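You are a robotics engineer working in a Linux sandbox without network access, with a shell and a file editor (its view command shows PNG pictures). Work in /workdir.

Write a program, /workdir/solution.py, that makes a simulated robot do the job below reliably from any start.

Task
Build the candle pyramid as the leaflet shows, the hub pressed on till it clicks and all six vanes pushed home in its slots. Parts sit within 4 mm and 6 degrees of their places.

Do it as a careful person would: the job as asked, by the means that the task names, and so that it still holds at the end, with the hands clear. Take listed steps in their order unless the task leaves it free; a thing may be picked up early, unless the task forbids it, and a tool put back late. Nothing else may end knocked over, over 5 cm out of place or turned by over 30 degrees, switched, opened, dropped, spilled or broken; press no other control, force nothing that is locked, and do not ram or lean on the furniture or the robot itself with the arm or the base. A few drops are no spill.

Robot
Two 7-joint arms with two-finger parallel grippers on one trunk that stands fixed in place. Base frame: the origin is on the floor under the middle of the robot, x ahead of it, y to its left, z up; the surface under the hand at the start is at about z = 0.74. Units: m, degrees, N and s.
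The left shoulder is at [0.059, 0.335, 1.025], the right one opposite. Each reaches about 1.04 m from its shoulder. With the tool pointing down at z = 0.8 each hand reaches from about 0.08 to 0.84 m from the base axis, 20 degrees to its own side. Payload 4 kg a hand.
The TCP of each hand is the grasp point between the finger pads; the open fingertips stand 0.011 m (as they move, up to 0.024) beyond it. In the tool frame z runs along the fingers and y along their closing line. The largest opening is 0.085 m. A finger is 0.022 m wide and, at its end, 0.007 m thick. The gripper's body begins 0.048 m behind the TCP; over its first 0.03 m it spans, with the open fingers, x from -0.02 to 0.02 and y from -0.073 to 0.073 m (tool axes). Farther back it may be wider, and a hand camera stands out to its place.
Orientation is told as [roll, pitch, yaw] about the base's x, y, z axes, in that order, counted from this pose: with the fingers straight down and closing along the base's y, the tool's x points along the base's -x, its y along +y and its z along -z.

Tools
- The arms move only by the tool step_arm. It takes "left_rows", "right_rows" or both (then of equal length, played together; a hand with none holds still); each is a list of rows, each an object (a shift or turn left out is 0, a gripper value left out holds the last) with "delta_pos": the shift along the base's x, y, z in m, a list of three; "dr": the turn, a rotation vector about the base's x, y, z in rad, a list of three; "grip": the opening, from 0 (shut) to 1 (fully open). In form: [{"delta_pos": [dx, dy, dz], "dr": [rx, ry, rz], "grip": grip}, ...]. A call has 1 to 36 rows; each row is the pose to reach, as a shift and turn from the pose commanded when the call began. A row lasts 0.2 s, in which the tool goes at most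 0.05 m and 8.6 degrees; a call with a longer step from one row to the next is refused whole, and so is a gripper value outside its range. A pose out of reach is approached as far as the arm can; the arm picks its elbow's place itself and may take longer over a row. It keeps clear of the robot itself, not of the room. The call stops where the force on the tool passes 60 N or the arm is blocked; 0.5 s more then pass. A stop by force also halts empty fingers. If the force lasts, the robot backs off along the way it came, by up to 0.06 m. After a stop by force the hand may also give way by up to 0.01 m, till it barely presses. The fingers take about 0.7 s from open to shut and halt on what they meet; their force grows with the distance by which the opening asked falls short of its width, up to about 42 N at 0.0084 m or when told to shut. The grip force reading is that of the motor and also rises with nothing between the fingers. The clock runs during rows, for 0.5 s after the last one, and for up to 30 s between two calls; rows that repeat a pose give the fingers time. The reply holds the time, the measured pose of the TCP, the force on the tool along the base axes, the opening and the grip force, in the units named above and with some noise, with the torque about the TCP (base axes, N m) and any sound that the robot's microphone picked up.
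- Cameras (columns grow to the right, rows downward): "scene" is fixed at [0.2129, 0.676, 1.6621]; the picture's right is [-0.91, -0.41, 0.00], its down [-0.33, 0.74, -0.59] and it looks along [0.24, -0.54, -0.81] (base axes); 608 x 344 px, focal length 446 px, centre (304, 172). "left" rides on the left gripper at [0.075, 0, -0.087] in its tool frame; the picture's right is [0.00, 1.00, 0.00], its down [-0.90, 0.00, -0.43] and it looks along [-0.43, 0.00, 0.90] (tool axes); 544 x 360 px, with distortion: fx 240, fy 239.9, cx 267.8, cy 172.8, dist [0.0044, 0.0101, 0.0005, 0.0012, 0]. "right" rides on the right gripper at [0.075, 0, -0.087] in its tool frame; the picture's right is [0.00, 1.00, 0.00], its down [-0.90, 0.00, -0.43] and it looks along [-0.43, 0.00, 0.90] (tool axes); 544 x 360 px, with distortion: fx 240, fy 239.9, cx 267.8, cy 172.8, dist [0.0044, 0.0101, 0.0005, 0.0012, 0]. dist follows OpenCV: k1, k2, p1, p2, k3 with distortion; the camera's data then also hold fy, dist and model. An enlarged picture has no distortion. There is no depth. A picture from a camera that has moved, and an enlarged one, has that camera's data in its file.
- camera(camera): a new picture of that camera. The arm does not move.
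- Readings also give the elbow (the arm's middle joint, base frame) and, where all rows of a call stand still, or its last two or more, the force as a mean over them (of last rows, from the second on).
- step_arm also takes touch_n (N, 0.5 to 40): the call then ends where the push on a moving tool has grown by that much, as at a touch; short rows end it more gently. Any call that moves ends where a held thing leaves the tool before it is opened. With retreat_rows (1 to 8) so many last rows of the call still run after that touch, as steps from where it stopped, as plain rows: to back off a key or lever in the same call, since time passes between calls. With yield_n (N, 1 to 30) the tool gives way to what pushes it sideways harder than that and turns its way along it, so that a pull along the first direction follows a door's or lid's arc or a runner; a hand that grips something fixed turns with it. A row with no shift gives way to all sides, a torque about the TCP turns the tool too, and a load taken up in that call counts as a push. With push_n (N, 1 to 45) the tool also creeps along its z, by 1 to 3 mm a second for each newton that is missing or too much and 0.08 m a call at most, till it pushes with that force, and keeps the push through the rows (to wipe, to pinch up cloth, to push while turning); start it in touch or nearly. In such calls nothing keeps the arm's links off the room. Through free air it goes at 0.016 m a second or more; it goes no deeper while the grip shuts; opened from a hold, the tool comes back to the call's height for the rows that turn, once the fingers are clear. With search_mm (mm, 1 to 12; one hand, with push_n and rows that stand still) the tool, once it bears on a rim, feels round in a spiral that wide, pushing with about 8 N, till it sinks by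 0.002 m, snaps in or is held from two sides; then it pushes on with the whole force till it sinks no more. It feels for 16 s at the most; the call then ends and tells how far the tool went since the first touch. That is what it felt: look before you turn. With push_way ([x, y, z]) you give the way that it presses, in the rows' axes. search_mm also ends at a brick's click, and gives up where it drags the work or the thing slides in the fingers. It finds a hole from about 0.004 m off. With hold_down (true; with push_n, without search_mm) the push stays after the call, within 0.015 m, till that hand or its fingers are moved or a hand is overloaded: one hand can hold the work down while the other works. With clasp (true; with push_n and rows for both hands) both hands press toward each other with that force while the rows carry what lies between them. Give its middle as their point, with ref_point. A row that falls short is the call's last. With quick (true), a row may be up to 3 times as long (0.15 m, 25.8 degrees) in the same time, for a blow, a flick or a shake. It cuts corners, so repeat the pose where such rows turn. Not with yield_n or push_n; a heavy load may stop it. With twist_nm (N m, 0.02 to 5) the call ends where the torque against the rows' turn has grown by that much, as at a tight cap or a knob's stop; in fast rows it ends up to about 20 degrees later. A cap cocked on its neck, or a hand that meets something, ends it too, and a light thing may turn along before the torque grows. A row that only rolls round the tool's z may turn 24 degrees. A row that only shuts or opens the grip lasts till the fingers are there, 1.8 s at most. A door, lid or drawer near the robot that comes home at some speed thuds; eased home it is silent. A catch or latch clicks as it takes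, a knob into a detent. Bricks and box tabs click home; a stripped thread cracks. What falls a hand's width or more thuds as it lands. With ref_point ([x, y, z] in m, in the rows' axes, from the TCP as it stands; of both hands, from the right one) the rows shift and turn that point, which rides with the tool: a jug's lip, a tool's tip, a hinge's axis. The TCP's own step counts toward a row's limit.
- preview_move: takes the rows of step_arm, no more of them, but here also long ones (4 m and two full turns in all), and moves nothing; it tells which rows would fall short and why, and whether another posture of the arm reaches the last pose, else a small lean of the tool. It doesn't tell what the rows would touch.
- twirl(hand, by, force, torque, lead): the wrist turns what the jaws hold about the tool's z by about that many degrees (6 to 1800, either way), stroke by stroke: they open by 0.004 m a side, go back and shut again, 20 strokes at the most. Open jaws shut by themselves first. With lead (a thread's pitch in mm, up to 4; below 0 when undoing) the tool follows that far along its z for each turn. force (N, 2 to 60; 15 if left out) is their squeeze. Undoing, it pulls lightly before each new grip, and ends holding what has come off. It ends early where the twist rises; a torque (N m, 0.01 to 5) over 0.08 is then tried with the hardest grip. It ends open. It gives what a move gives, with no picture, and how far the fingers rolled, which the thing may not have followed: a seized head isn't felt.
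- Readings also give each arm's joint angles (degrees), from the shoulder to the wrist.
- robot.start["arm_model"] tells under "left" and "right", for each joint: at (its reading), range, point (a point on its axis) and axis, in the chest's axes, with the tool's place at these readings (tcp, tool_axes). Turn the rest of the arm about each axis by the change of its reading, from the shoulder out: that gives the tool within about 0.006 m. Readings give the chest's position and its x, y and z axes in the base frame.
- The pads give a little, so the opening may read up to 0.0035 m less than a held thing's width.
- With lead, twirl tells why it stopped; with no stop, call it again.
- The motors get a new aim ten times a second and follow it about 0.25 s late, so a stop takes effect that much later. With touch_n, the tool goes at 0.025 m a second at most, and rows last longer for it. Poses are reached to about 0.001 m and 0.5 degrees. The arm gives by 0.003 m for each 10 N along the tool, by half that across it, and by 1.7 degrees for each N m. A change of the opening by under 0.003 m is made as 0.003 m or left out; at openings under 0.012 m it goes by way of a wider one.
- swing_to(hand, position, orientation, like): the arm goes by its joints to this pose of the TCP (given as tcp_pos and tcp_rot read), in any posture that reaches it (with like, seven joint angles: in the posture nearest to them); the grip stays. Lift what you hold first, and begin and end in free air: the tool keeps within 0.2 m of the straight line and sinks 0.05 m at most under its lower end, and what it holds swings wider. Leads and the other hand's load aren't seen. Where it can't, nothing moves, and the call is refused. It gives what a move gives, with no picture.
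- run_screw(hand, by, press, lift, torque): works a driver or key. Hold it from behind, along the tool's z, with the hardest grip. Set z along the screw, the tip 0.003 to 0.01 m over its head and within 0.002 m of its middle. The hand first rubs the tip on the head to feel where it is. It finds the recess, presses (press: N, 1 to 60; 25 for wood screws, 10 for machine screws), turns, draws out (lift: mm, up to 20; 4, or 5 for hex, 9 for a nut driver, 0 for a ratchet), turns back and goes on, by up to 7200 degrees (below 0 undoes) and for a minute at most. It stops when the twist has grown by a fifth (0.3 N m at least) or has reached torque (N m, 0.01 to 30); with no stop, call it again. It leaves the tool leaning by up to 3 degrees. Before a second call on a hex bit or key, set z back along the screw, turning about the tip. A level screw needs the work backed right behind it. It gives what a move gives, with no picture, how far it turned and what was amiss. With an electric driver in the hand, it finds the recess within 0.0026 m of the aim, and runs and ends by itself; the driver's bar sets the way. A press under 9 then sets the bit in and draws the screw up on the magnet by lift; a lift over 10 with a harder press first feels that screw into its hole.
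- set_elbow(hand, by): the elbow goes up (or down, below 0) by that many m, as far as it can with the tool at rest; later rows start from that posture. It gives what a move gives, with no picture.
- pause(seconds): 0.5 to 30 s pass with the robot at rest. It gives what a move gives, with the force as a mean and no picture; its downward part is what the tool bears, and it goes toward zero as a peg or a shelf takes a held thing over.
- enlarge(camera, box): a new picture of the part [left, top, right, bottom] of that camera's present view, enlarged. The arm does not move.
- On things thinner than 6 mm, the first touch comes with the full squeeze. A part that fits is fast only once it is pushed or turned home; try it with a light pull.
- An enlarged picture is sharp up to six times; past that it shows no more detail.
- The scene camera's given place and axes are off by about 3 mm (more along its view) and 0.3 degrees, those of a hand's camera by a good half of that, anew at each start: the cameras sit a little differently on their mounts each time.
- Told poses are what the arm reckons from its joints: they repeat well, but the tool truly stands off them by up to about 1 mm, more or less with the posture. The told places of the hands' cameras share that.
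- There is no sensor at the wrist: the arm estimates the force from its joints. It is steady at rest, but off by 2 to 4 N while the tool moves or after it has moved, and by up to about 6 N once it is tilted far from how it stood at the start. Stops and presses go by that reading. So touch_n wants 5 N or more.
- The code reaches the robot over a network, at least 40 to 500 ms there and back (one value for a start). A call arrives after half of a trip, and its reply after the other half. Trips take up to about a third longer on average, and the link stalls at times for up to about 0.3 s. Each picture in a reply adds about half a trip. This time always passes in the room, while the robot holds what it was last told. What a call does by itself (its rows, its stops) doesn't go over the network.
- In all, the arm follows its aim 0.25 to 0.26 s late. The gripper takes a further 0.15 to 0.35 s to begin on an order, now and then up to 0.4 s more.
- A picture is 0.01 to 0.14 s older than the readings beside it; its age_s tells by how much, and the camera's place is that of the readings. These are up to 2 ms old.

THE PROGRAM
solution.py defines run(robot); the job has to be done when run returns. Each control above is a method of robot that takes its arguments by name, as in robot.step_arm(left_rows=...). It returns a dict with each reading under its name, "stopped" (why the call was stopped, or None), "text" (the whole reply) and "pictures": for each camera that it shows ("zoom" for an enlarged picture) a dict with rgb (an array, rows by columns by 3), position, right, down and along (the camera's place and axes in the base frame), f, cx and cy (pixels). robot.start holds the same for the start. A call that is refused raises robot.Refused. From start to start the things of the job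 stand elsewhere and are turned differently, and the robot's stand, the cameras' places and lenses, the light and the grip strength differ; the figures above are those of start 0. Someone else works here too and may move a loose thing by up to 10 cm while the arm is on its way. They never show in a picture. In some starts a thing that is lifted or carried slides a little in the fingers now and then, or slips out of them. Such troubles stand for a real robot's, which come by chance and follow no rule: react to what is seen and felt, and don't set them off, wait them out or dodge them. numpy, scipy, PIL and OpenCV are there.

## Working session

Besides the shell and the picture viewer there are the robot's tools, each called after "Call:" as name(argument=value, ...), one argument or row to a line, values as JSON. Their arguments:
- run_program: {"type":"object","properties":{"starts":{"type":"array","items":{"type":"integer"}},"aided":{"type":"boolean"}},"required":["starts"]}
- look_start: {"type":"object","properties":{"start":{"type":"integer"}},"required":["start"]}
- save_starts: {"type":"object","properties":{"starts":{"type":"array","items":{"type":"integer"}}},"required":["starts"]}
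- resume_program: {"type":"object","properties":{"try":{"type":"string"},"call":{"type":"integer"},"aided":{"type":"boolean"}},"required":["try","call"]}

Start 0 reads:
time: 0.0
left_tcp_pos: [0.427, 0.1714, 1.0629]
left_tcp_rot: [0.0, -0.1, 0.0]
left_ft_force: [0.0, 0.0, 0.0]
left_torque: [0.0, 0.0, 0.0]
left_gripper_width: 0.0853
left_grasp_force: 0.2
left_joint angles: [-5.4, 16.3, -38.2, 87.9, 10.2, 79.3, 146.4]
left_elbow: [0.1729, 0.3471, 1.4301]
right_tcp_pos: [0.4275, -0.1693, 1.0732]
right_tcp_rot: [0.0, -0.1, 0.0]
right_ft_force: [0.0, 0.0, 0.0]
right_torque: [0.0, 0.0, 0.0]
right_gripper_width: 0.0853
right_grasp_force: 0.0
right_joint angles: [-10.6, 17.9, -46.7, 86.0, 13.0, 81.7, 143.4]
right_elbow: [0.181, -0.3599, 1.427]
chest position: [-0.0001, 0.0001, 1.0249]
chest axes: [[1.0, 0.0004, 0.0], [-0.0004, 1.0, 0.0], [0.0, 0.0, 1.0]]
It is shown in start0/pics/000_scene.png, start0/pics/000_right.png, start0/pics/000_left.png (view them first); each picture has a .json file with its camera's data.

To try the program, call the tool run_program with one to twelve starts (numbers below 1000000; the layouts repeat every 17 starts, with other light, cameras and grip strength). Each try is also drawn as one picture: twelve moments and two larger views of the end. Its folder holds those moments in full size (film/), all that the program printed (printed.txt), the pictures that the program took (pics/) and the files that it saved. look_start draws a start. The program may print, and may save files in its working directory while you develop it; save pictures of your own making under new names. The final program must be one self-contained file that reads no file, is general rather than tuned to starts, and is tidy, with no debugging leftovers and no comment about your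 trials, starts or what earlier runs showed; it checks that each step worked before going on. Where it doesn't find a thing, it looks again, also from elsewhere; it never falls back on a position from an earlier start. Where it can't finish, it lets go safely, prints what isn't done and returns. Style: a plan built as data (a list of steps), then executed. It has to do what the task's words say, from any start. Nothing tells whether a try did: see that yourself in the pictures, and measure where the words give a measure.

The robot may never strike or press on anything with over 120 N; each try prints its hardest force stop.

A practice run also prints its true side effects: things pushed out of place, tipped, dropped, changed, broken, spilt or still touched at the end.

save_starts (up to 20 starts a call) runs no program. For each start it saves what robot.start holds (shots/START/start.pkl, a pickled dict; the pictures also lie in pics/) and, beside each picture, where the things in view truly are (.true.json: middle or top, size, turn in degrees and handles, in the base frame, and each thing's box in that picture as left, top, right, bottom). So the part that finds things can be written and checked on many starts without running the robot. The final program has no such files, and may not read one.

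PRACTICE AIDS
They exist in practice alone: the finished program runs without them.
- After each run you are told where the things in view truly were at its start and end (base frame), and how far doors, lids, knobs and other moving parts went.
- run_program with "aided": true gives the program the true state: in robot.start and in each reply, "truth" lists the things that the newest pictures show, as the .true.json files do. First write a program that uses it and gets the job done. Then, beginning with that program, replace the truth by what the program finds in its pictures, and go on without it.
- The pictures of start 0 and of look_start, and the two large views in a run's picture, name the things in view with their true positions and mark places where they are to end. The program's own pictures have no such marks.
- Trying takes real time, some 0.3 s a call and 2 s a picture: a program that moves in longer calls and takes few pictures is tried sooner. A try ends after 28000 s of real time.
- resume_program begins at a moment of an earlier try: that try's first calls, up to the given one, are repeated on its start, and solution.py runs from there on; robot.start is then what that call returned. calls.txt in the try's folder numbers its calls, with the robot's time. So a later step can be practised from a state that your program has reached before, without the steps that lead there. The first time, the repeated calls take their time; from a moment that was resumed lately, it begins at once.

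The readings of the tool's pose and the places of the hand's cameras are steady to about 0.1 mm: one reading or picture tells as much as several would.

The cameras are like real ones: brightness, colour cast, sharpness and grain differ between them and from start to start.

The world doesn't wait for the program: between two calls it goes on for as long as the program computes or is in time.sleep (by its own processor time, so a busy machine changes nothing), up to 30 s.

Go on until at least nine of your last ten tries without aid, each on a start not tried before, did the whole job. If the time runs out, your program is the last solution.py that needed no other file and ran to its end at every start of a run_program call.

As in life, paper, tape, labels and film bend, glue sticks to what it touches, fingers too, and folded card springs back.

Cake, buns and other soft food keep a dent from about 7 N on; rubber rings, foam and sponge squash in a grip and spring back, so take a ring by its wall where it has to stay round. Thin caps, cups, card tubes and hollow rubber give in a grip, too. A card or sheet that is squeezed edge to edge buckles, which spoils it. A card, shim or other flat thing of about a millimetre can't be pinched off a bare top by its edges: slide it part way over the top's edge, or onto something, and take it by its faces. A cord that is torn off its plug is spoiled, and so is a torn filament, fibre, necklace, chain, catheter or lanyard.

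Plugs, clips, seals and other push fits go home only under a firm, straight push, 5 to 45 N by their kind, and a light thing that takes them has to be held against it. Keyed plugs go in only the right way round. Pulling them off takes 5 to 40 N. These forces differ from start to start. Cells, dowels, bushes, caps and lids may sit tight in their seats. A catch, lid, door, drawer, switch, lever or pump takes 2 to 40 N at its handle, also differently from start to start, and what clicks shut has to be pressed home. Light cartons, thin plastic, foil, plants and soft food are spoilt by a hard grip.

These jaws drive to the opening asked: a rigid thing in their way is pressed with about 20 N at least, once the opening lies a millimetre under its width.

```bash
cd /workdir; ls -laR . | head -50; cat start0/pics/*.json; nproc; free -g; python3 -V
```

```text
.:
total 16
drwxr-xr-x  4 agent agent 4096 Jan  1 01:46 .
drwxr-xr-x 22 root  root  4096 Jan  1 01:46 ..
drwxr-xr-x  2 agent agent 4096 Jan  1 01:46 pics
drwxr-xr-x  3 agent agent 4096 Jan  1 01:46 start0

./pics:
total 8
drwxr-xr-x 2 agent agent 4096 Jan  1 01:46 .
drwxr-xr-x 4 agent agent 4096 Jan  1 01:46 ..

./start0:
total 12
drwxr-xr-x 3 agent agent 4096 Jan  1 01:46 .
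drwxr-xr-x 4 agent agent 4096 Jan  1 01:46 ..
drwxr-xr-x 2 agent agent 4096 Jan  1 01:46 pics

./start0/pics:
total 996
drwxr-xr-x 2 agent agent   4096 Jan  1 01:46 .
drwxr-xr-x 3 agent agent   4096 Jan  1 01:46 ..
-rw-r--r-- 1 agent agent    274 Jan  1  1970 000_left.json
-rw-r--r-- 1 agent agent 281512 Jan  1  1970 000_left.png
-rw-r--r-- 1 agent agent    269 Jan  1  1970 000_right.json
-rw-r--r-- 1 agent agent 317699 Jan  1  1970 000_right.png
-rw-r--r-- 1 agent agent    197 Jan  1  1970 000_scene.json
-rw-r--r-- 1 agent agent 393519 Jan  1  1970 000_scene.png
{"position": [0.3509, 0.1717, 1.1495], "right": [-0.0003, 1.0, -0.0004], "down": [0.9021, 0.0004, 0.4315], "along": [0.4315, -0.0002, -0.9021], "f": 240.0, "cx": 267.8, "cy": 172.8, "fy": 239.9, "dist": [0.0044, 0.0101, 0.0005, 0.0012, 0], "model": "radial", "age_s": 0.033}{"position": [0.353, -0.1689, 1.1615], "right": [-0.0, 1.0, -0.0002], "down": [0.9024, 0.0001, 0.431], "along": [0.431, -0.0002, -0.9024], "f": 240.0, "cx": 267.8, "cy": 172.8, "fy": 239.9, "dist": [0.0044, 0.0101, 0.0005, 0.0012, 0], "model": "radial", "age_s": 0.048}{"position": [0.2129, 0.676, 1.6621], "right": [-0.9116, -0.4111, 0.0], "down": [-0.3327, 0.7378, -0.5874], "along": [0.2415, -0.5355, -0.8093], "f": 445.6, "cx": 304.0, "cy": 172.0, "age_s": 0.08}2
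               total        used        free      shared  buff/cache   available
Mem:               3           0           3           0           0           3
Swap:              0           0           0
Python 3.13.15
```

View /workdir/start0/pics/000_scene.png

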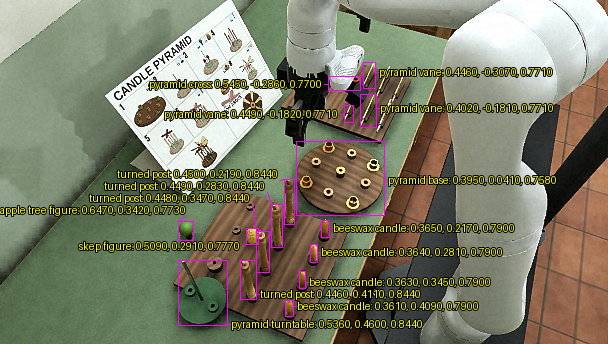

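View /workdir/start0/pics/000_right.png

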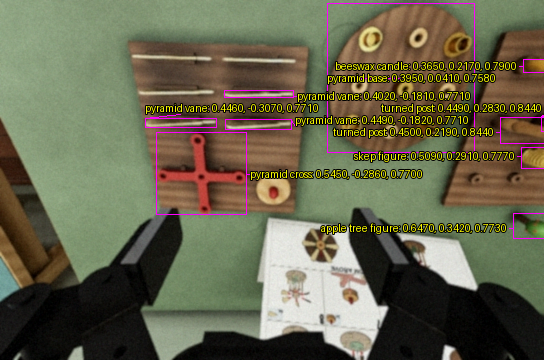

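View /workdir/start0/pics/000_left.png

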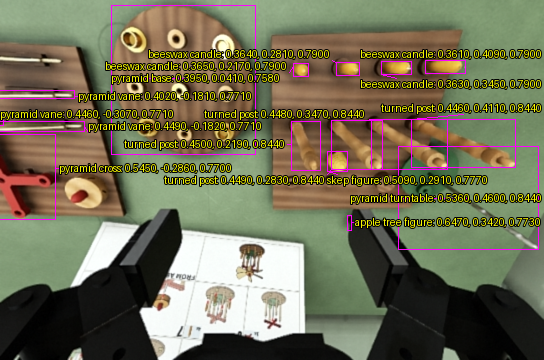

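Call:
save_starts(
  starts=[0,1,2,3,4,5,6,7,8,9,10,11,12,13,14,15,16],
)

```text
shots/0: start.pkl, pics/000_scene.true.json, pics/000_right.true.json, pics/000_left.true.json
shots/1: start.pkl, pics/000_scene.true.json, pics/000_right.true.json, pics/000_left.true.json
shots/2: start.pkl, pics/000_scene.true.json, pics/000_right.true.json, pics/000_left.true.json
shots/3: start.pkl, pics/000_scene.true.json, pics/000_right.true.json, pics/000_left.true.json
shots/4: start.pkl, pics/000_scene.true.json, pics/000_right.true.json, pics/000_left.true.json
shots/5: start.pkl, pics/000_scene.true.json, pics/000_right.true.json, pics/000_left.true.json
shots/6: start.pkl, pics/000_scene.true.json, pics/000_right.true.json, pics/000_left.true.json
shots/7: start.pkl, pics/000_scene.true.json, pics/000_right.true.json, pics/000_left.true.json
shots/8: start.pkl, pics/000_scene.true.json, pics/000_right.true.json, pics/000_left.true.json
shots/9: start.pkl, pics/000_scene.true.json, pics/000_right.true.json, pics/000_left.true.json
shots/10: start.pkl, pics/000_scene.true.json, pics/000_right.true.json, pics/000_left.true.json
shots/11: start.pkl, pics/000_scene.true.json, pics/000_right.true.json, pics/000_left.true.json
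shots/12: start.pkl, pics/000_scene.true.json, pics/000_right.true.json, pics/000_left.true.json
shots/13: start.pkl, pics/000_scene.true.json, pics/000_right.true.json, pics/000_left.true.json
shots/14: start.pkl, pics/000_scene.true.json, pics/000_right.true.json, pics/000_left.true.json
shots/15: start.pkl, pics/000_scene.true.json, pics/000_right.true.json, pics/000_left.true.json
shots/16: start.pkl, pics/000_scene.true.json, pics/000_right.true.json, pics/000_left.true.json
```

```bash
cd /workdir; ls -R shots/0; cat shots/0/pics/*.true.json; python3 -c "
import pickle
d=pickle.load(open('shots/0/start.pkl','rb'))
for k,v in d.items():
    if k=='pictures':
        for c,p in v.items(): print(c,{a:(b if a!='rgb' else b.shape) for a,b in p.items()})
    else: print(k,v)
"; pip list 2>/dev/null
```

```text
shots/0:
pics
start.pkl

shots/0/pics:
000_left.json
000_left.png
000_left.true.json
000_right.json
000_right.png
000_right.true.json
000_scene.json
000_scene.png
000_scene.true.json
{"time_s": 0.0, "things": [{"name": "pyramid base", "centre": [0.395, 0.041, 0.758], "size": [0.22, 0.22, 0.036], "yaw": -4.0, "tilt": 0, "foot_top_z": [0.74, 0.776], "box": [111, 5, 255, 154]}, {"name": "pyramid turntable", "centre": [0.536, 0.46, 0.844], "size": [0.1, 0.1, 0.208], "yaw": 172.0, "tilt": 0, "foot_top_z": [0.74, 0.948], "box": [398, 146, 538, 249]}, {"name": "skep figure", "centre": [0.509, 0.291, 0.777], "size": [0.03, 0.03, 0.044], "yaw": -65.0, "tilt": 0, "foot_top_z": [0.755, 0.799], "box": [327, 151, 347, 171]}, {"name": "apple tree figure", "centre": [0.647, 0.342, 0.773], "size": [0.032, 0.032, 0.065], "yaw": -171.0, "tilt": 0, "foot_top_z": [0.74, 0.805], "box": [347, 215, 351, 230]}, {"name": "turned post", "centre": [0.446, 0.411, 0.844], "size": [0.017, 0.017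, 0.176], "yaw": -89.0, "tilt": 0, "foot_top_z": [0.756, 0.932], "box": [411, 119, 515, 167]}, {"name": "beeswax candle", "centre": [0.361, 0.409, 0.79], "size": [0.014, 0.014, 0.07], "yaw": -89.0, "tilt": 0, "foot_top_z": [0.755, 0.825], "box": [425, 60, 465, 73]}, {"name": "turned post", "centre": [0.448, 0.347, 0.844], "size": [0.017, 0.017, 0.176], "yaw": -89.0, "tilt": 0, "foot_top_z": [0.756, 0.932], "box": [371, 119, 447, 169]}, {"name": "beeswax candle", "centre": [0.363, 0.345, 0.79], "size": [0.014, 0.014, 0.07], "yaw": -89.0, "tilt": 0, "foot_top_z": [0.755, 0.825], "box": [381, 61, 411, 74]}, {"name": "turned post", "centre": [0.449, 0.283, 0.844], "size": [0.017, 0.017, 0.176], "yaw": -89.0, "tilt": 0, "foot_top_z": [0.756, 0.932], "box": [331, 120, 382, 169]}, {"name": "beeswax candle", "centre": [0.364, 0.281, 0.79], "size": [0.014, 0.014, 0.07], "yaw": -89.0, "tilt": 0, "foot_top_z": [0.755, 0.825], "box": [336, 62, 359, 75]}, {"name": "turned post", "centre": [0.45, 0.219, 0.844], "size": [0.017, 0.017, 0.176], "yaw": -89.0, "tilt": 0, "foot_top_z": [0.756, 0.932], "box": [291, 121, 320, 170]}, {"name": "beeswax candle", "centre": [0.365, 0.217, 0.79], "size": [0.014, 0.014, 0.07], "yaw": -89.0, "tilt": 0, "foot_top_z": [0.755, 0.825], "box": [293, 63, 308, 76]}, {"name": "pyramid cross", "centre": [0.545, -0.286, 0.77], "size": [0.159, 0.159, 0.011], "yaw": -91.0, "tilt": 0, "foot_top_z": [0.765, 0.776], "box": [-22, 134, 55, 219]}, {"name": "pyramid vane", "centre": [0.449, -0.182, 0.771], "size": [0.107, 0.048, 0.003], "yaw": -91.0, "tilt": 90, "foot_top_z": [0.739, 0.804], "box": [-6, 121, 84, 131]}, {"name": "pyramid vane", "centre": [0.446, -0.307, 0.771], "size": [0.107, 0.048, 0.003], "yaw": -91.0, "tilt": 90, "foot_top_z": [0.739, 0.804], "box":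 [-22, 120, 3, 125]}, {"name": "pyramid vane", "centre": [0.402, -0.181, 0.771], "size": [0.107, 0.048, 0.003], "yaw": -91.0, "tilt": 90, "foot_top_z": [0.739, 0.804], "box": [-23, 90, 74, 98]}]}{"time_s": 0.0, "things": [{"name": "pyramid base", "centre": [0.395, 0.041, 0.758], "size": [0.22, 0.22, 0.036], "yaw": -4.0, "tilt": 0, "foot_top_z": [0.74, 0.776], "box": [327, 3, 474, 152]}, {"name": "pyramid turntable", "centre": [0.536, 0.46, 0.844], "size": [0.1, 0.1, 0.208], "yaw": 172.0, "tilt": 0, "foot_top_z": [0.74, 0.948]}, {"name": "skep figure", "centre": [0.509, 0.291, 0.777], "size": [0.03, 0.03, 0.044], "yaw": -65.0, "tilt": 0, "foot_top_z": [0.755, 0.799], "box": [521, 147, 558, 168]}, {"name": "apple tree figure", "centre": [0.647, 0.342, 0.773], "size": [0.032, 0.032, 0.065], "yaw": -171.0, "tilt": 0, "foot_top_z": [0.74, 0.805], "box": [513, 213, 553, 238]}, {"name": "turned post", "centre": [0.446, 0.411, 0.844], "size": [0.017, 0.017, 0.176], "yaw": -89.0, "tilt": 0, "foot_top_z": [0.756, 0.932]}, {"name": "beeswax candle", "centre": [0.361, 0.409, 0.79], "size": [0.014, 0.014, 0.07], "yaw": -89.0, "tilt": 0, "foot_top_z": [0.755, 0.825]}, {"name": "turned post", "centre": [0.448, 0.347, 0.844], "size": [0.017, 0.017, 0.176], "yaw": -89.0, "tilt": 0, "foot_top_z": [0.756, 0.932]}, {"name": "beeswax candle", "centre": [0.363, 0.345, 0.79], "size": [0.014, 0.014, 0.07], "yaw": -89.0, "tilt": 0, "foot_top_z": [0.755, 0.825]}, {"name": "turned post", "centre": [0.449, 0.283, 0.844], "size": [0.017, 0.017, 0.176], "yaw": -89.0, "tilt": 0, "foot_top_z": [0.756, 0.932], "box": [541, 116, 560, 131]}, {"name": "beeswax candle", "centre": [0.364, 0.281, 0.79], "size": [0.014, 0.014, 0.07], "yaw": -89.0, "tilt": 0, "foot_top_z": [0.755, 0.825]}, {"name": "turned post",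 "centre": [0.45, 0.219, 0.844], "size": [0.017, 0.017, 0.176], "yaw": -89.0, "tilt": 0, "foot_top_z": [0.756, 0.932], "box": [500, 117, 560, 143]}, {"name": "beeswax candle", "centre": [0.365, 0.217, 0.79], "size": [0.014, 0.014, 0.07], "yaw": -89.0, "tilt": 0, "foot_top_z": [0.755, 0.825], "box": [523, 59, 562, 72]}, {"name": "pyramid cross", "centre": [0.545, -0.286, 0.77], "size": [0.159, 0.159, 0.011], "yaw": -91.0, "tilt": 0, "foot_top_z": [0.765, 0.776], "box": [156, 132, 246, 214]}, {"name": "pyramid vane", "centre": [0.449, -0.182, 0.771], "size": [0.107, 0.048, 0.003], "yaw": -91.0, "tilt": 90, "foot_top_z": [0.739, 0.804], "box": [225, 119, 291, 129]}, {"name": "pyramid vane", "centre": [0.446, -0.307, 0.771], "size": [0.107, 0.048, 0.003], "yaw": -91.0, "tilt": 90, "foot_top_z": [0.739, 0.804], "box": [145, 118, 216, 127]}, {"name": "pyramid vane", "centre": [0.402, -0.181, 0.771], "size": [0.107, 0.048, 0.003], "yaw": -91.0, "tilt": 90, "foot_top_z": [0.739, 0.804], "box": [224, 90, 293, 97]}]}{"time_s": 0.0, "things": [{"name": "pyramid base", "centre": [0.395, 0.041, 0.758], "size": [0.22, 0.22, 0.036], "yaw": -4.0, "tilt": 0, "foot_top_z": [0.74, 0.776], "box": [296, 141, 384, 215]}, {"name": "pyramid turntable", "centre": [0.536, 0.46, 0.844], "size": [0.1, 0.1, 0.208], "yaw": 172.0, "tilt": 0, "foot_top_z": [0.74, 0.948], "box": [178, 260, 227, 325]}, {"name": "skep figure", "centre": [0.509, 0.291, 0.777], "size": [0.03, 0.03, 0.044], "yaw": -65.0, "tilt": 0, "foot_top_z": [0.755, 0.799], "box": [246, 228, 258, 244]}, {"name": "apple tree figure", "centre": [0.647, 0.342, 0.773], "size": [0.032, 0.032, 0.065], "yaw": -171.0, "tilt": 0, "foot_top_z": [0.74, 0.805], "box": [178, 221, 193, 240]}, {"name": "turned post", "centre": [0.446, 0.411, 0.844], "size":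 [0.017, 0.017, 0.176], "yaw": -89.0, "tilt": 0, "foot_top_z": [0.756, 0.932], "box": [240, 260, 256, 299]}, {"name": "beeswax candle", "centre": [0.361, 0.409, 0.79], "size": [0.014, 0.014, 0.07], "yaw": -89.0, "tilt": 0, "foot_top_z": [0.755, 0.825], "box": [285, 300, 293, 316]}, {"name": "turned post", "centre": [0.448, 0.347, 0.844], "size": [0.017, 0.017, 0.176], "yaw": -89.0, "tilt": 0, "foot_top_z": [0.756, 0.932], "box": [256, 231, 269, 272]}, {"name": "beeswax candle", "centre": [0.363, 0.345, 0.79], "size": [0.014, 0.014, 0.07], "yaw": -89.0, "tilt": 0, "foot_top_z": [0.755, 0.825], "box": [299, 271, 305, 288]}, {"name": "turned post", "centre": [0.449, 0.283, 0.844], "size": [0.017, 0.017, 0.176], "yaw": -89.0, "tilt": 0, "foot_top_z": [0.756, 0.932], "box": [271, 204, 282, 247]}, {"name": "beeswax candle", "centre": [0.364, 0.281, 0.79], "size": [0.014, 0.014, 0.07], "yaw": -89.0, "tilt": 0, "foot_top_z": [0.755, 0.825], "box": [310, 244, 317, 262]}, {"name": "turned post", "centre": [0.45, 0.219, 0.844], "size": [0.017, 0.017, 0.176], "yaw": -89.0, "tilt": 0, "foot_top_z": [0.756, 0.932], "box": [284, 179, 294, 224]}, {"name": "beeswax candle", "centre": [0.365, 0.217, 0.79], "size": [0.014, 0.014, 0.07], "yaw": -89.0, "tilt": 0, "foot_top_z": [0.755, 0.825], "box": [321, 220, 329, 237]}, {"name": "pyramid cross", "centre": [0.545, -0.286, 0.77], "size": [0.159, 0.159, 0.011], "yaw": -91.0, "tilt": 0, "foot_top_z": [0.765, 0.776], "box": [328, 76, 360, 90]}, {"name": "pyramid vane", "centre": [0.449, -0.182, 0.771], "size": [0.107, 0.048, 0.003], "yaw": -91.0, "tilt": 90, "foot_top_z": [0.739, 0.804], "box": [344, 105, 353, 122]}, {"name": "pyramid vane", "centre": [0.446, -0.307, 0.771], "size": [0.107, 0.048, 0.003], "yaw": -91.0, "tilt": 90, "foot_top_z":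 [0.739, 0.804], "box": [363, 62, 375, 88]}, {"name": "pyramid vane", "centre": [0.402, -0.181, 0.771], "size": [0.107, 0.048, 0.003], "yaw": -91.0, "tilt": 90, "foot_top_z": [0.739, 0.804], "box": [360, 94, 376, 127]}]}stopped None
text time: 0.0
left_tcp_pos: [0.427, 0.1714, 1.0629]
left_tcp_rot: [0.0, -0.1, 0.0]
left_ft_force: [0.0, 0.0, 0.0]
left_torque: [0.0, 0.0, 0.0]
left_gripper_width: 0.0853
left_grasp_force: 0.2
left_joint angles: [-5.4, 16.3, -38.2, 87.9, 10.2, 79.3, 146.4]
left_elbow: [0.1729, 0.3471, 1.4301]
right_tcp_pos: [0.4275, -0.1693, 1.0732]
right_tcp_rot: [0.0, -0.1, 0.0]
right_ft_force: [0.0, 0.0, 0.0]
right_torque: [0.0, 0.0, 0.0]
right_gripper_width: 0.0853
right_grasp_force: 0.0
right_joint angles: [-10.6, 17.9, -46.7, 86.0, 13.0, 81.7, 143.4]
right_elbow: [0.181, -0.3599, 1.427]
chest position: [-0.0001, 0.0001, 1.0249]
chest axes: [[1.0, 0.0004, 0.0], [-0.0004, 1.0, 0.0], [0.0, 0.0, 1.0]]
time 0.0
left_tcp_pos [0.427, 0.1714, 1.0629]
left_tcp_rot [0.0, -0.1, 0.0]
left_ft_force [0.0, 0.0, 0.0]
left_torque [0.0, 0.0, 0.0]
left_gripper_width 0.0853
left_grasp_force 0.2
left_joint angles [-5.4, 16.3, -38.2, 87.9, 10.2, 79.3, 146.4]
left_elbow [0.1729, 0.3471, 1.4301]
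right_tcp_pos [0.4275, -0.1693, 1.0732]
right_tcp_rot [0.0, -0.1, 0.0]
right_ft_force [0.0, 0.0, 0.0]
right_torque [0.0, 0.0, 0.0]
right_gripper_width 0.0853
right_grasp_force 0.0
right_joint angles [-10.6, 17.9, -46.7, 86.0, 13.0, 81.7, 143.4]
right_elbow [0.181, -0.3599, 1.427]
chest position [-0.0001, 0.0001, 1.0249]
chest axes [[1.0, 0.0004, 0.0], [-0.0004, 1.0, 0.0], [0.0, 0.0, 1.0]]
scene {'position': array([0.2129, 0.676 , 1.6621]), 'right': array([-0.9116, -0.4111,  0.    ]), 'down': array([-0.3327,  0.7378, -0.5874]), 'along': array([ 0.2415, -0.5355, -0.8093]), 'f': 445.6, 'cx': 304.0, 'cy': 172.0, 'age_s': 0.08, 'rgb': (344, 608, 3)}
right {'position': array([ 0.353 , -0.1689,  1.1615]), 'right': array([-0.e+00,  1.e+00, -2.e-04]), 'down': array([9.024e-01, 1.000e-04, 4.310e-01]), 'along': array([ 4.310e-01, -2.000e-04, -9.024e-01]), 'f': 240.0, 'cx': 267.8, 'cy': 172.8, 'fy': 239.9, 'dist': array([0.0044, 0.0101, 0.0005, 0.0012, 0.    ]), 'model': 'radial', 'age_s': 0.048, 'rgb': (360, 544, 3)}
left {'position': array([0.3509, 0.1717, 1.1495]), 'right': array([-3.e-04,  1.e+00, -4.e-04]), 'down': array([9.021e-01, 4.000e-04, 4.315e-01]), 'along': array([ 4.315e-01, -2.000e-04, -9.021e-01]), 'f': 240.0, 'cx': 267.8, 'cy': 172.8, 'fy': 239.9, 'dist': array([0.0044, 0.0101, 0.0005, 0.0012, 0.    ]), 'model': 'radial', 'age_s': 0.033, 'rgb': (360, 544, 3)}
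arm_model {'left': {'at': [-5.38, 16.27, -38.18, 87.94, 10.23, 79.27, 146.41], 'range': [[-175.0, 175.0], [-126.0, 126.0], [-175.0, 175.0], [2.0, 145.0], [-175.0, 175.0], [-117.0, 117.0], [-175.0, 175.0]], 'point': [[0.06, 0.33, -0.1284], [0.0595, 0.3354, 0.0], [0.1176, 0.3472, 0.202], [0.173, 0.3474, 0.405], [0.3403, 0.2288, 0.3674], [0.4269, 0.1711, 0.3478], [0.427, 0.1711, 0.1803]], 'axis': [[0.0, 0.0, -1.0], [-0.0937, 0.9956, 0.0], [0.2789, 0.0262, 0.96], [0.5171, 0.8382, -0.1732], [0.8187, -0.5434, -0.1856], [0.5532, 0.833, 0.0014], [0.0013, 0.0008, -1.0]], 'slides': [False, False, False, False, False, False, False], 'tcp': [0.4272, 0.1712, 0.0383], 'tool_axes': [[-1.0, -0.0001, -0.0013], [-0.0001, 1.0, 0.0008], [0.0013, 0.0008, -1.0]]}, 'right': {'at': [-10.61, 17.87, -46.67, 86.02, 13.04, 81.65, 143.43], 'range': [[-175.0, 175.0], [-126.0, 126.0], [-175.0, 175.0], [2.0, 145.0], [-175.0, 175.0], [-117.0, 117.0], [-175.0, 175.0]], 'point': [[0.06, -0.33, -0.1284], [0.059, -0.3353, 0.0], [0.1213, -0.3534, 0.2002], [0.1812, -0.3602, 0.4019], [0.3434, -0.2323, 0.3733], [0.4275, -0.1697, 0.358], [0.4275, -0.1694, 0.1906]], 'axis': [[0.0, 0.0, 1.0], [0.1841, 0.9829, 0.0], [-0.3016, 0.0565, -0.9517], [-0.5541, 0.8019, 0.2232], [-0.7949, -0.5894, 0.144], [-0.5956, 0.8033, 0.0], [-0.001, -0.0007, 1.0]], 'slides': [False, False, False, False, False, False, False], 'tcp': [0.4277, -0.1693, 0.0485], 'tool_axes': [[-1.0, 0.0003, -0.001], [0.0003, 1.0, 0.0007], [0.001, 0.0007, -1.0]]}}
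```

View /workdir/pics/sc0.png

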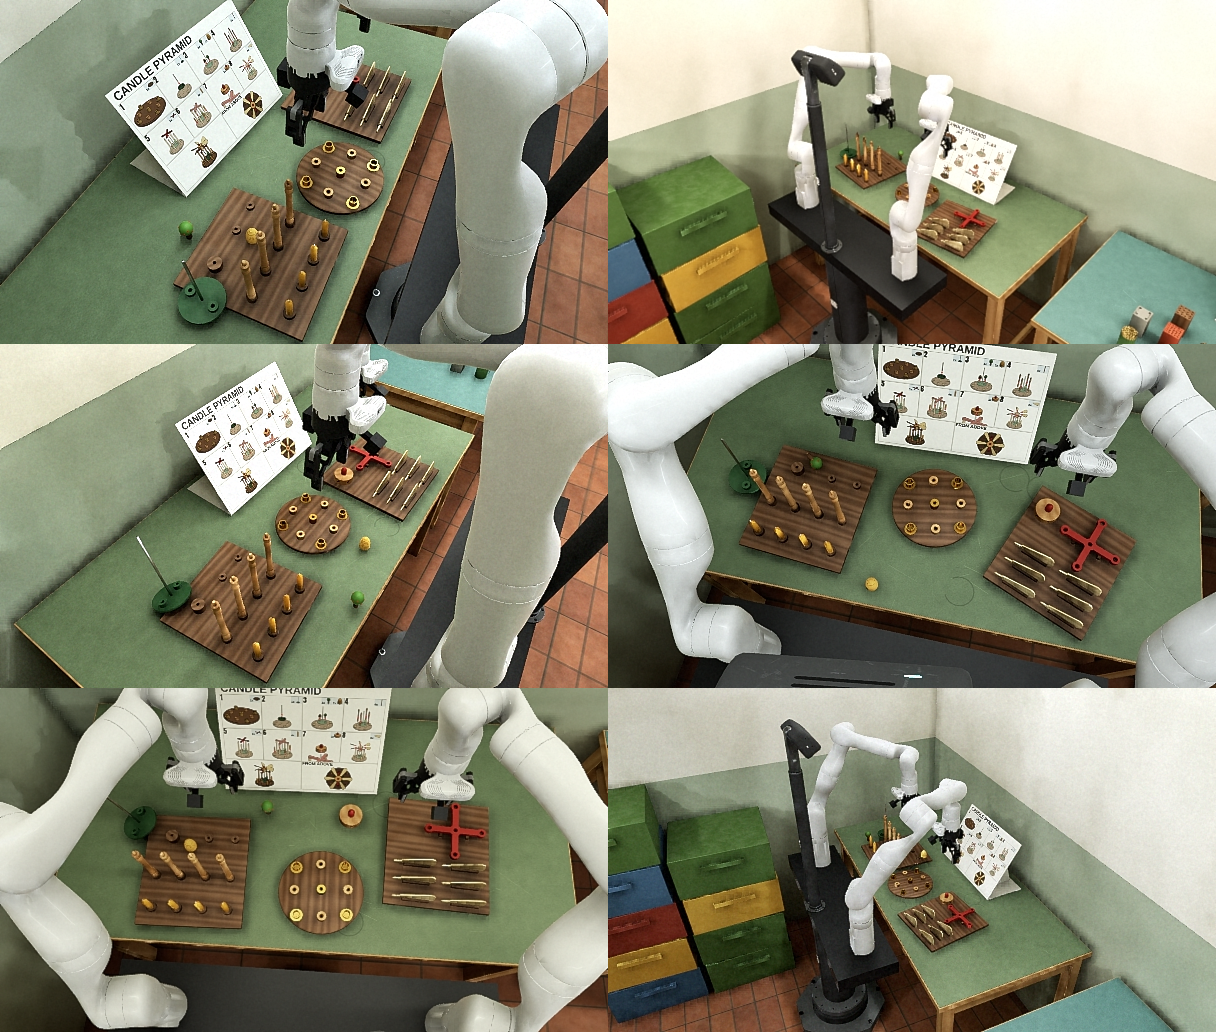

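View /workdir/pics/sc1.png

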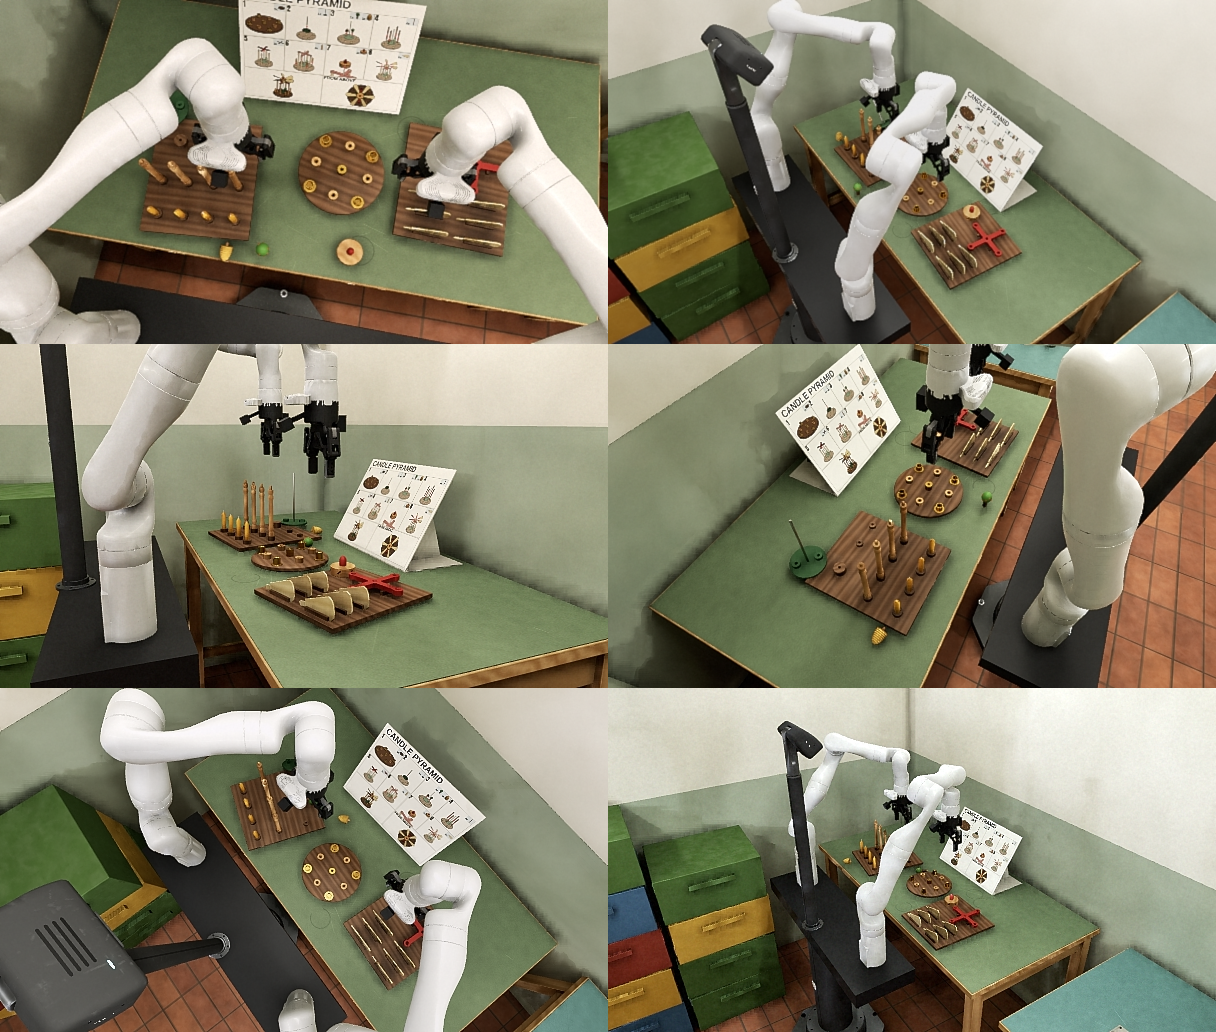

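View /workdir/pics/sc2.png

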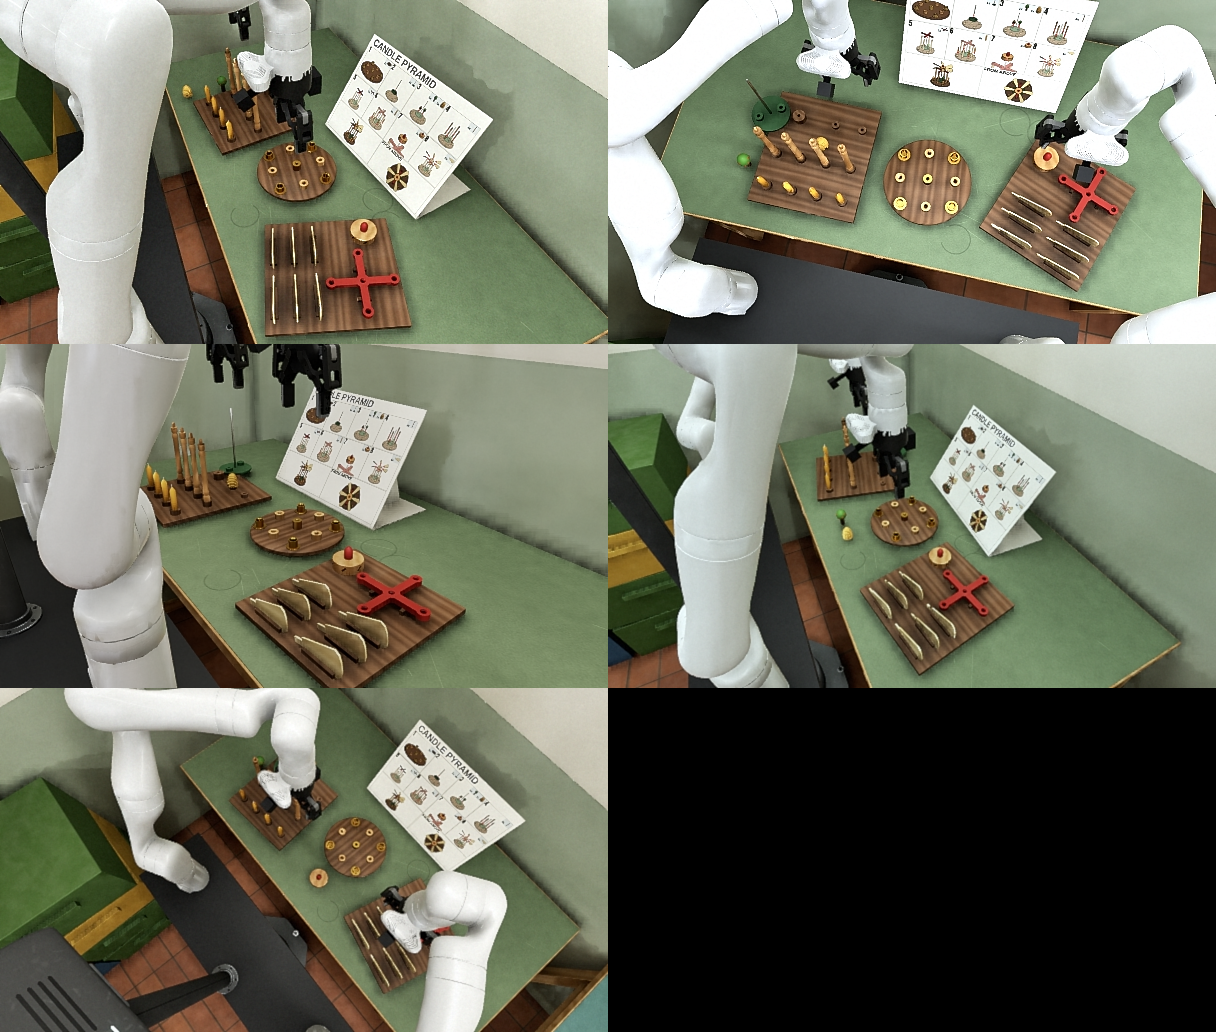

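```bash
cd /workdir; python3 -c "
import json,glob,pickle
for s in range(17):
    th={}
    for c in ['scene','left','right']:
        for t in json.load(open(f'shots/{s}/pics/000_{c}.true.json'))['things']:
            th[(t['name'],tuple(t['centre']))]=t
    d=pickle.load(open(f'shots/{s}/start.pkl','rb'))
    print('---',s,d['left_tcp_pos'],d['right_tcp_pos'],d['chest position'],d['pictures']['left']['f'],d['pictures']['right']['f'],d['pictures']['left']['rgb'].shape, d['left_joint angles'][6], d['right_joint angles'][6])
    o=[]
    for k in sorted(th):
        t=th[k]
        if t['name'] not in ('beeswax candle','pyramid vane','turned post'): o.append(f\"{t['name'].replace('pyramid ','').replace(' figure','')} {t['centre']} y{t['yaw']:.0f} t{t['tilt']}\")
    print('  '+'; '.join(o))
"
```

```text
--- 0 [0.427, 0.1714, 1.0629] [0.4275, -0.1693, 1.0732] [-0.0001, 0.0001, 1.0249] 240.0 240.0 (360, 544, 3) 146.4 143.4
  apple tree [0.647, 0.342, 0.773] y-171 t0; base [0.395, 0.041, 0.758] y-4 t0; cross [0.545, -0.286, 0.77] y-91 t0; turntable [0.536, 0.46, 0.844] y172 t0; skep [0.509, 0.291, 0.777] y-65 t0
--- 1 [0.4853, 0.2444, 1.0415] [0.4329, -0.1546, 1.0688] [-0.0, 0.0, 1.0248] 240.0 240.0 (360, 544, 3) 152.1 142.0
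  apple tree [0.636, 0.289, 0.773] y-114 t0; base [0.468, 0.0, 0.758] y96 t0; cross [0.472, -0.325, 0.77] y-81 t0; turntable [0.466, 0.531, 0.844] y72 t0; skep [0.561, 0.483, 0.762] y-38 t0
--- 2 [0.4165, 0.1949, 1.1047] [0.5345, -0.1005, 1.0098] [-0.0, -0.0, 1.0248] 240.0 240.0 (360, 544, 3) 155.2 141.0
  apple tree [0.294, 0.235, 0.773] y35 t0; base [0.527, 0.069, 0.758] y-88 t0; cross [0.515, -0.266, 0.77] y-92 t0; turntable [0.712, 0.463, 0.838] y104 t21; skep [0.362, 0.06, 0.762] y31 t0
--- 3 [0.5157, 0.1708, 1.0418] [0.4878, -0.2412, 1.0484] [0.0, 0.0, 1.0247] 240.0 240.0 (360, 544, 3) 141.7 142.6
  apple tree [0.555, 0.347, 0.767] y-42 t78; base [0.495, 0.006, 0.758] y-77 t0; cross [0.465, -0.389, 0.77] y-113 t0; turntable [0.473, 0.504, 0.844] y-161 t0; skep [0.261, 0.115, 0.762] y-126 t0
--- 4 [0.4943, 0.2242, 1.0461] [0.4974, -0.2192, 1.0494] [-0.0001, -0.0003, 1.0248] 240.0 240.0 (360, 544, 3) 155.2 145.4
  apple tree [0.578, 0.134, 0.773] y6 t0; base [0.364, -0.021, 0.758] y4 t0; cross [0.546, -0.364, 0.77] y-93 t0; turntable [0.529, 0.501, 0.838] y177 t19; skep [0.461, 0.327, 0.777] y151 t0
--- 5 [0.4503, 0.092, 1.0312] [0.4818, -0.2518, 1.0304] [0.0002, -0.0001, 1.0245] 240.0 240.0 (360, 544, 3) 139.7 140.2
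  apple tree [0.346, 0.418, 0.773] y-105 t0; base [0.403, -0.027, 0.758] y180 t0; cross [0.498, -0.35, 0.77] y-81 t0; turntable [0.456, 0.428, 0.844] y12 t0; skep [0.55, 0.136, 0.777] y-61 t0
--- 6 [0.4498, 0.0923, 1.047] [0.4677, -0.277, 1.0166] [0.0, -0.0, 1.025] 240.0 240.0 (360, 544, 3) 140.9 140.0
  apple tree [0.299, 0.035, 0.773] y-37 t0; base [0.529, -0.121, 0.758] y-99 t0; cross [0.601, -0.451, 0.77] y-92 t0; turntable [0.619, 0.348, 0.844] y111 t0; skep [0.282, 0.125, 0.753] y63 t100
--- 7 [0.4458, 0.1119, 1.0558] [0.3979, -0.2301, 1.096] [0.0001, 0.0002, 1.025] 240.0 240.0 (360, 544, 3) 135.8 144.0
  apple tree [0.292, 0.091, 0.773] y45 t0; base [0.494, -0.046, 0.758] y-90 t0; cross [0.553, -0.369, 0.77] y-95 t0; turntable [0.58, 0.416, 0.838] y-159 t38; skep [0.387, 0.419, 0.762] y-13 t0
--- 8 [0.5069, 0.1957, 1.0379] [0.4737, -0.2675, 1.0243] [0.0002, 0.0001, 1.0248] 240.0 240.0 (360, 544, 3) 149.2 140.8
  apple tree [0.6, 0.142, 0.752] y144 t78; base [0.497, 0.001, 0.758] y-88 t0; cross [0.581, -0.33, 0.77] y-73 t0; turntable [0.659, 0.405, 0.844] y149 t0; skep [0.695, 0.276, 0.753] y92 t97
--- 9 [0.4108, 0.2061, 1.0865] [0.4515, -0.0871, 1.0392] [0.0001, -0.0, 1.0248] 240.0 240.0 (360, 544, 3) 142.0 138.1
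  apple tree [0.313, 0.034, 0.773] y179 t0; base [0.493, 0.055, 0.758] y-89 t0; cross [0.539, -0.278, 0.77] y-95 t0; turntable [0.667, 0.446, 0.844] y-128 t0; skep [0.4, 0.529, 0.753] y174 t97
--- 10 [0.4452, 0.1174, 1.1024] [0.4911, -0.2329, 1.0203] [0.0002, 0.0, 1.0248] 240.0 240.0 (360, 544, 3) 142.8 141.0
  apple tree [0.532, 0.229, 0.767] y13 t78; base [0.427, -0.039, 0.758] y-90 t0; cross [0.544, -0.398, 0.77] y-94 t0; turntable [0.604, 0.412, 0.838] y118 t38; skep [0.591, 0.093, 0.753] y-163 t98
--- 11 [0.51, 0.1879, 1.0115] [0.51, -0.1869, 1.0482] [-0.0001, 0.0, 1.0249] 240.0 240.0 (360, 544, 3) 134.8 145.1
  apple tree [0.576, 0.105, 0.752] y-92 t77; base [0.538, -0.016, 0.758] y-97 t0; cross [0.5, -0.336, 0.77] y-91 t0; turntable [0.656, 0.431, 0.859] y-108 t0; skep [0.303, 0.394, 0.753] y-119 t98
--- 12 [0.4683, 0.2761, 1.0667] [0.4386, -0.1394, 1.0668] [0.0, 0.0001, 1.0247] 240.0 240.0 (360, 544, 3) 144.0 141.1
  apple tree [0.437, 0.471, 0.773] y-127 t0; base [0.52, 0.037, 0.758] y-97 t0; cross [0.515, -0.34, 0.77] y-110 t0; turntable [0.612, 0.336, 0.859] y18 t0; skep [0.322, 0.498, 0.762] y-177 t0
--- 13 [0.5221, 0.151, 1.0283] [0.4525, -0.3011, 1.0632] [0.0001, 0.0, 1.0247] 240.0 240.0 (360, 544, 3) 148.4 140.2
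  apple tree [0.364, 0.4, 0.773] y89 t0; base [0.417, -0.049, 0.758] y8 t0; cross [0.462, -0.437, 0.77] y-112 t0; turntable [0.505, 0.381, 0.844] y126 t0; skep [0.45, 0.228, 0.777] y-35 t0
--- 14 [0.444, 0.1179, 1.0779] [0.4066, -0.2145, 1.0864] [0.0, -0.0, 1.0246] 240.0 240.0 (360, 544, 3) 143.4 140.5
  base [0.52, -0.029, 0.758] y4 t0; cross [0.488, -0.358, 0.77] y-87 t0; turntable [0.592, 0.404, 0.844] y26 t0; skep [0.514, 0.275, 0.778] y-92 t0
--- 15 [0.532, 0.3317, 1.0065] [0.442, -0.1269, 1.0409] [-0.0001, 0.0002, 1.0248] 240.0 240.0 (360, 544, 3) 145.5 139.5
  apple tree [0.36, 0.105, 0.773] y-12 t0; base [0.544, 0.031, 0.758] y-87 t0; cross [0.559, -0.301, 0.77] y-81 t0; turntable [0.683, 0.423, 0.844] y-91 t0; skep [0.357, 0.044, 0.762] y-148 t0
--- 16 [0.4159, 0.196, 1.0999] [0.4242, -0.1771, 1.0828] [0.0, 0.0, 1.025] 240.0 240.0 (360, 544, 3) 131.9 145.5
  apple tree [0.498, 0.526, 0.773] y54 t0; base [0.561, 0.065, 0.758] y4 t0; cross [0.536, -0.312, 0.77] y-103 t0; turntable [0.559, 0.443, 0.861] y-84 t0; skep [0.646, 0.406, 0.762] y60 t0
```

```bash
cd /workdir; cat > solution.py <<'EOF'
import numpy as np
def run(robot):
    for box in ([235,0,425,115],[235,0,335,60],[325,0,425,60],[235,35,335,95],[325,40,425,100],[235,60,335,120],[325,60,425,120]):
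        r=robot.enlarge(camera='scene',box=box)
        print(r['text'], r['pictures'].keys(), {k:(v if k!='rgb' else v.shape) for k,v in r['pictures']['zoom'].items()})
    r=robot.step_arm(left_rows=[{'delta_pos':[0,0,0.0]}])
    print(r['text'], r['pictures'].keys(), r.keys())
    print(r.get('truth'))
    print(dir(robot))
EOF
```

```text
(no output)
```

Call:
run_program(
  starts=[6],
  aided=true,
)

```text
start 6: the program ran to its end; ended at 4 s after 8 calls; force stops 0; side effects: none; picture: runs/002_start6/film.png
truly, at the start (base frame, m): pyramid base middle [0.529, -0.121, 0.758], turned -99.0 degrees; pyramid turntable middle [0.619, 0.348, 0.844], turned 111.0 degrees; skep figure middle [0.282, 0.125, 0.753], turned 63.0 degrees; apple tree figure middle [0.299, 0.035, 0.773], turned -37.0 degrees; turned post middle [0.428, 0.317, 0.844], turned -85.0 degrees; beeswax candle middle [0.343, 0.31, 0.79], turned -85.0 degrees; turned post middle [0.433, 0.253, 0.844], turned -85.0 degrees; beeswax candle middle [0.348, 0.246, 0.79], turned -85.0 degrees; turned post middle [0.438, 0.189, 0.844], turned -85.0 degrees; beeswax candle middle [0.354, 0.182, 0.79], turned -85.0 degrees; turned post middle [0.444, 0.126, 0.844], turned -85.0 degrees; beeswax candle middle [0.359, 0.119, 0.79], turned -85.0 degrees; pyramid cross middle [0.601, -0.451, 0.77], turned -92.0 degrees; pyramid vane middle [0.506, -0.346, 0.771], turned -92.0 degrees; pyramid vane middle [0.502, -0.471, 0.771], turned -92.0 degrees; pyramid vane middle [0.459, -0.345, 0.771], turned -92.0 degrees
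truly, at the end (base frame, m): pyramid base middle [0.529, -0.121, 0.758], turned -99.0 degrees; pyramid turntable middle [0.619, 0.348, 0.844], turned 111.0 degrees; skep figure middle [0.282, 0.125, 0.753], turned 63.0 degrees; apple tree figure middle [0.299, 0.035, 0.773], turned -37.0 degrees; turned post middle [0.428, 0.317, 0.844], turned -85.0 degrees; beeswax candle middle [0.343, 0.31, 0.79], turned -85.0 degrees; turned post middle [0.433, 0.253, 0.844], turned -85.0 degrees; beeswax candle middle [0.348, 0.246, 0.79], turned -85.0 degrees; turned post middle [0.438, 0.189, 0.844], turned -85.0 degrees; beeswax candle middle [0.354, 0.182, 0.79], turned -85.0 degrees; turned post middle [0.444, 0.126, 0.844], turned -85.0 degrees; beeswax candle middle [0.359, 0.119, 0.79], turned -85.0 degrees; pyramid cross middle [0.601, -0.451, 0.77], turned -92.0 degrees; pyramid vane middle [0.506, -0.346, 0.771], turned -92.0 degrees; pyramid vane middle [0.502, -0.471, 0.771], turned -92.0 degrees; pyramid vane middle [0.459, -0.345, 0.771], turned -92.0 degrees
re', 'centre': [0.282, 0.125, 0.753], 'size': [0.03, 0.03, 0.044], 'yaw': 63.0, 'tilt': 100, 'foot_top_z': [0.731, 0.776]}, {'name': 'apple tree figure', 'centre': [0.299, 0.035, 0.773], 'size': [0.032, 0.032, 0.065], 'yaw': -37.0, 'tilt': 0, 'foot_top_z': [0.74, 0.805]}, {'name': 'turned post', 'centre': [0.428, 0.317, 0.844], 'size': [0.017, 0.017, 0.176], 'yaw': -85.0, 'tilt': 0, 'foot_top_z': [0.756, 0.932]}, {'name': 'beeswax candle', 'centre': [0.343, 0.31, 0.79], 'size': [0.014, 0.014, 0.07], 'yaw': -85.0, 'tilt': 0, 'foot_top_z': [0.755, 0.825]}, {'name': 'turned post', 'centre': [0.433, 0.253, 0.844], 'size': [0.017, 0.017, 0.176], 'yaw': -85.0, 'tilt': 0, 'foot_top_z': [0.756, 0.932]}, {'name': 'beeswax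 candle', 'centre': [0.348, 0.246, 0.79], 'size': [0.014, 0.014, 0.07], 'yaw': -85.0, 'tilt': 0, 'foot_top_z': [0.755, 0.825]}, {'name': 'turned post', 'centre': [0.438, 0.189, 0.844], 'size': [0.017, 0.017, 0.176], 'yaw': -85.0, 'tilt': 0, 'foot_top_z': [0.756, 0.932]}, {'name': 'beeswax candle', 'centre': [0.354, 0.182, 0.79], 'size': [0.014, 0.014, 0.07], 'yaw': -85.0, 'tilt': 0, 'foot_top_z': [0.755, 0.825]}, {'name': 'turned post', 'centre': [0.444, 0.126, 0.844], 'size': [0.017, 0.017, 0.176], 'yaw': -85.0, 'tilt': 0, 'foot_top_z': [0.756, 0.932]}, {'name': 'beeswax candle', 'centre': [0.359, 0.119, 0.79], 'size': [0.014, 0.014, 0.07], 'yaw': -85.0, 'tilt': 0, 'foot_top_z': [0.755, 0.825]}, {'name': 'pyramid cross', 'centre': [0.601, -0.451, 0.77], 'size': [0.159, 0.159, 0.011], 'yaw': -92.0, 'tilt': 0, 'foot_top_z': [0.765, 0.776]}, {'name': 'pyramid vane', 'centre': [0.506, -0.346, 0.771], 'size': [0.107, 0.048, 0.003], 'yaw': -92.0, 'tilt': 90, 'foot_top_z': [0.739, 0.804]}, {'name': 'pyramid vane', 'centre': [0.502, -0.471, 0.771], 'size': [0.107, 0.048, 0.003], 'yaw': -92.0, 'tilt': 90, 'foot_top_z': [0.739, 0.804]}, {'name': 'pyramid vane', 'centre': [0.459, -0.345, 0.771], 'size': [0.107, 0.048, 0.003], 'yaw': -92.0, 'tilt': 90, 'foot_top_z': [0.739, 0.804]}]
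['Refused', '__class__', '__copy__', '__deepcopy__', '__delattr__', '__dict__', '__dir__', '__doc__', '__eq__', '__firstlineno__', '__format__', '__ge__', '__getattr__', '__getattribute__', '__getstate__', '__gt__', '__hash__', '__init__', '__init_subclass__', '__le__', '__lt__', '__module__', '__ne__', '__new__', '__reduce__', '__reduce_ex__', '__repr__', '__setattr__', '__sizeof__', '__static_attributes__', '__str__', '__subclasshook__', '__weakref__', '_answer', '_n', 'start']
```

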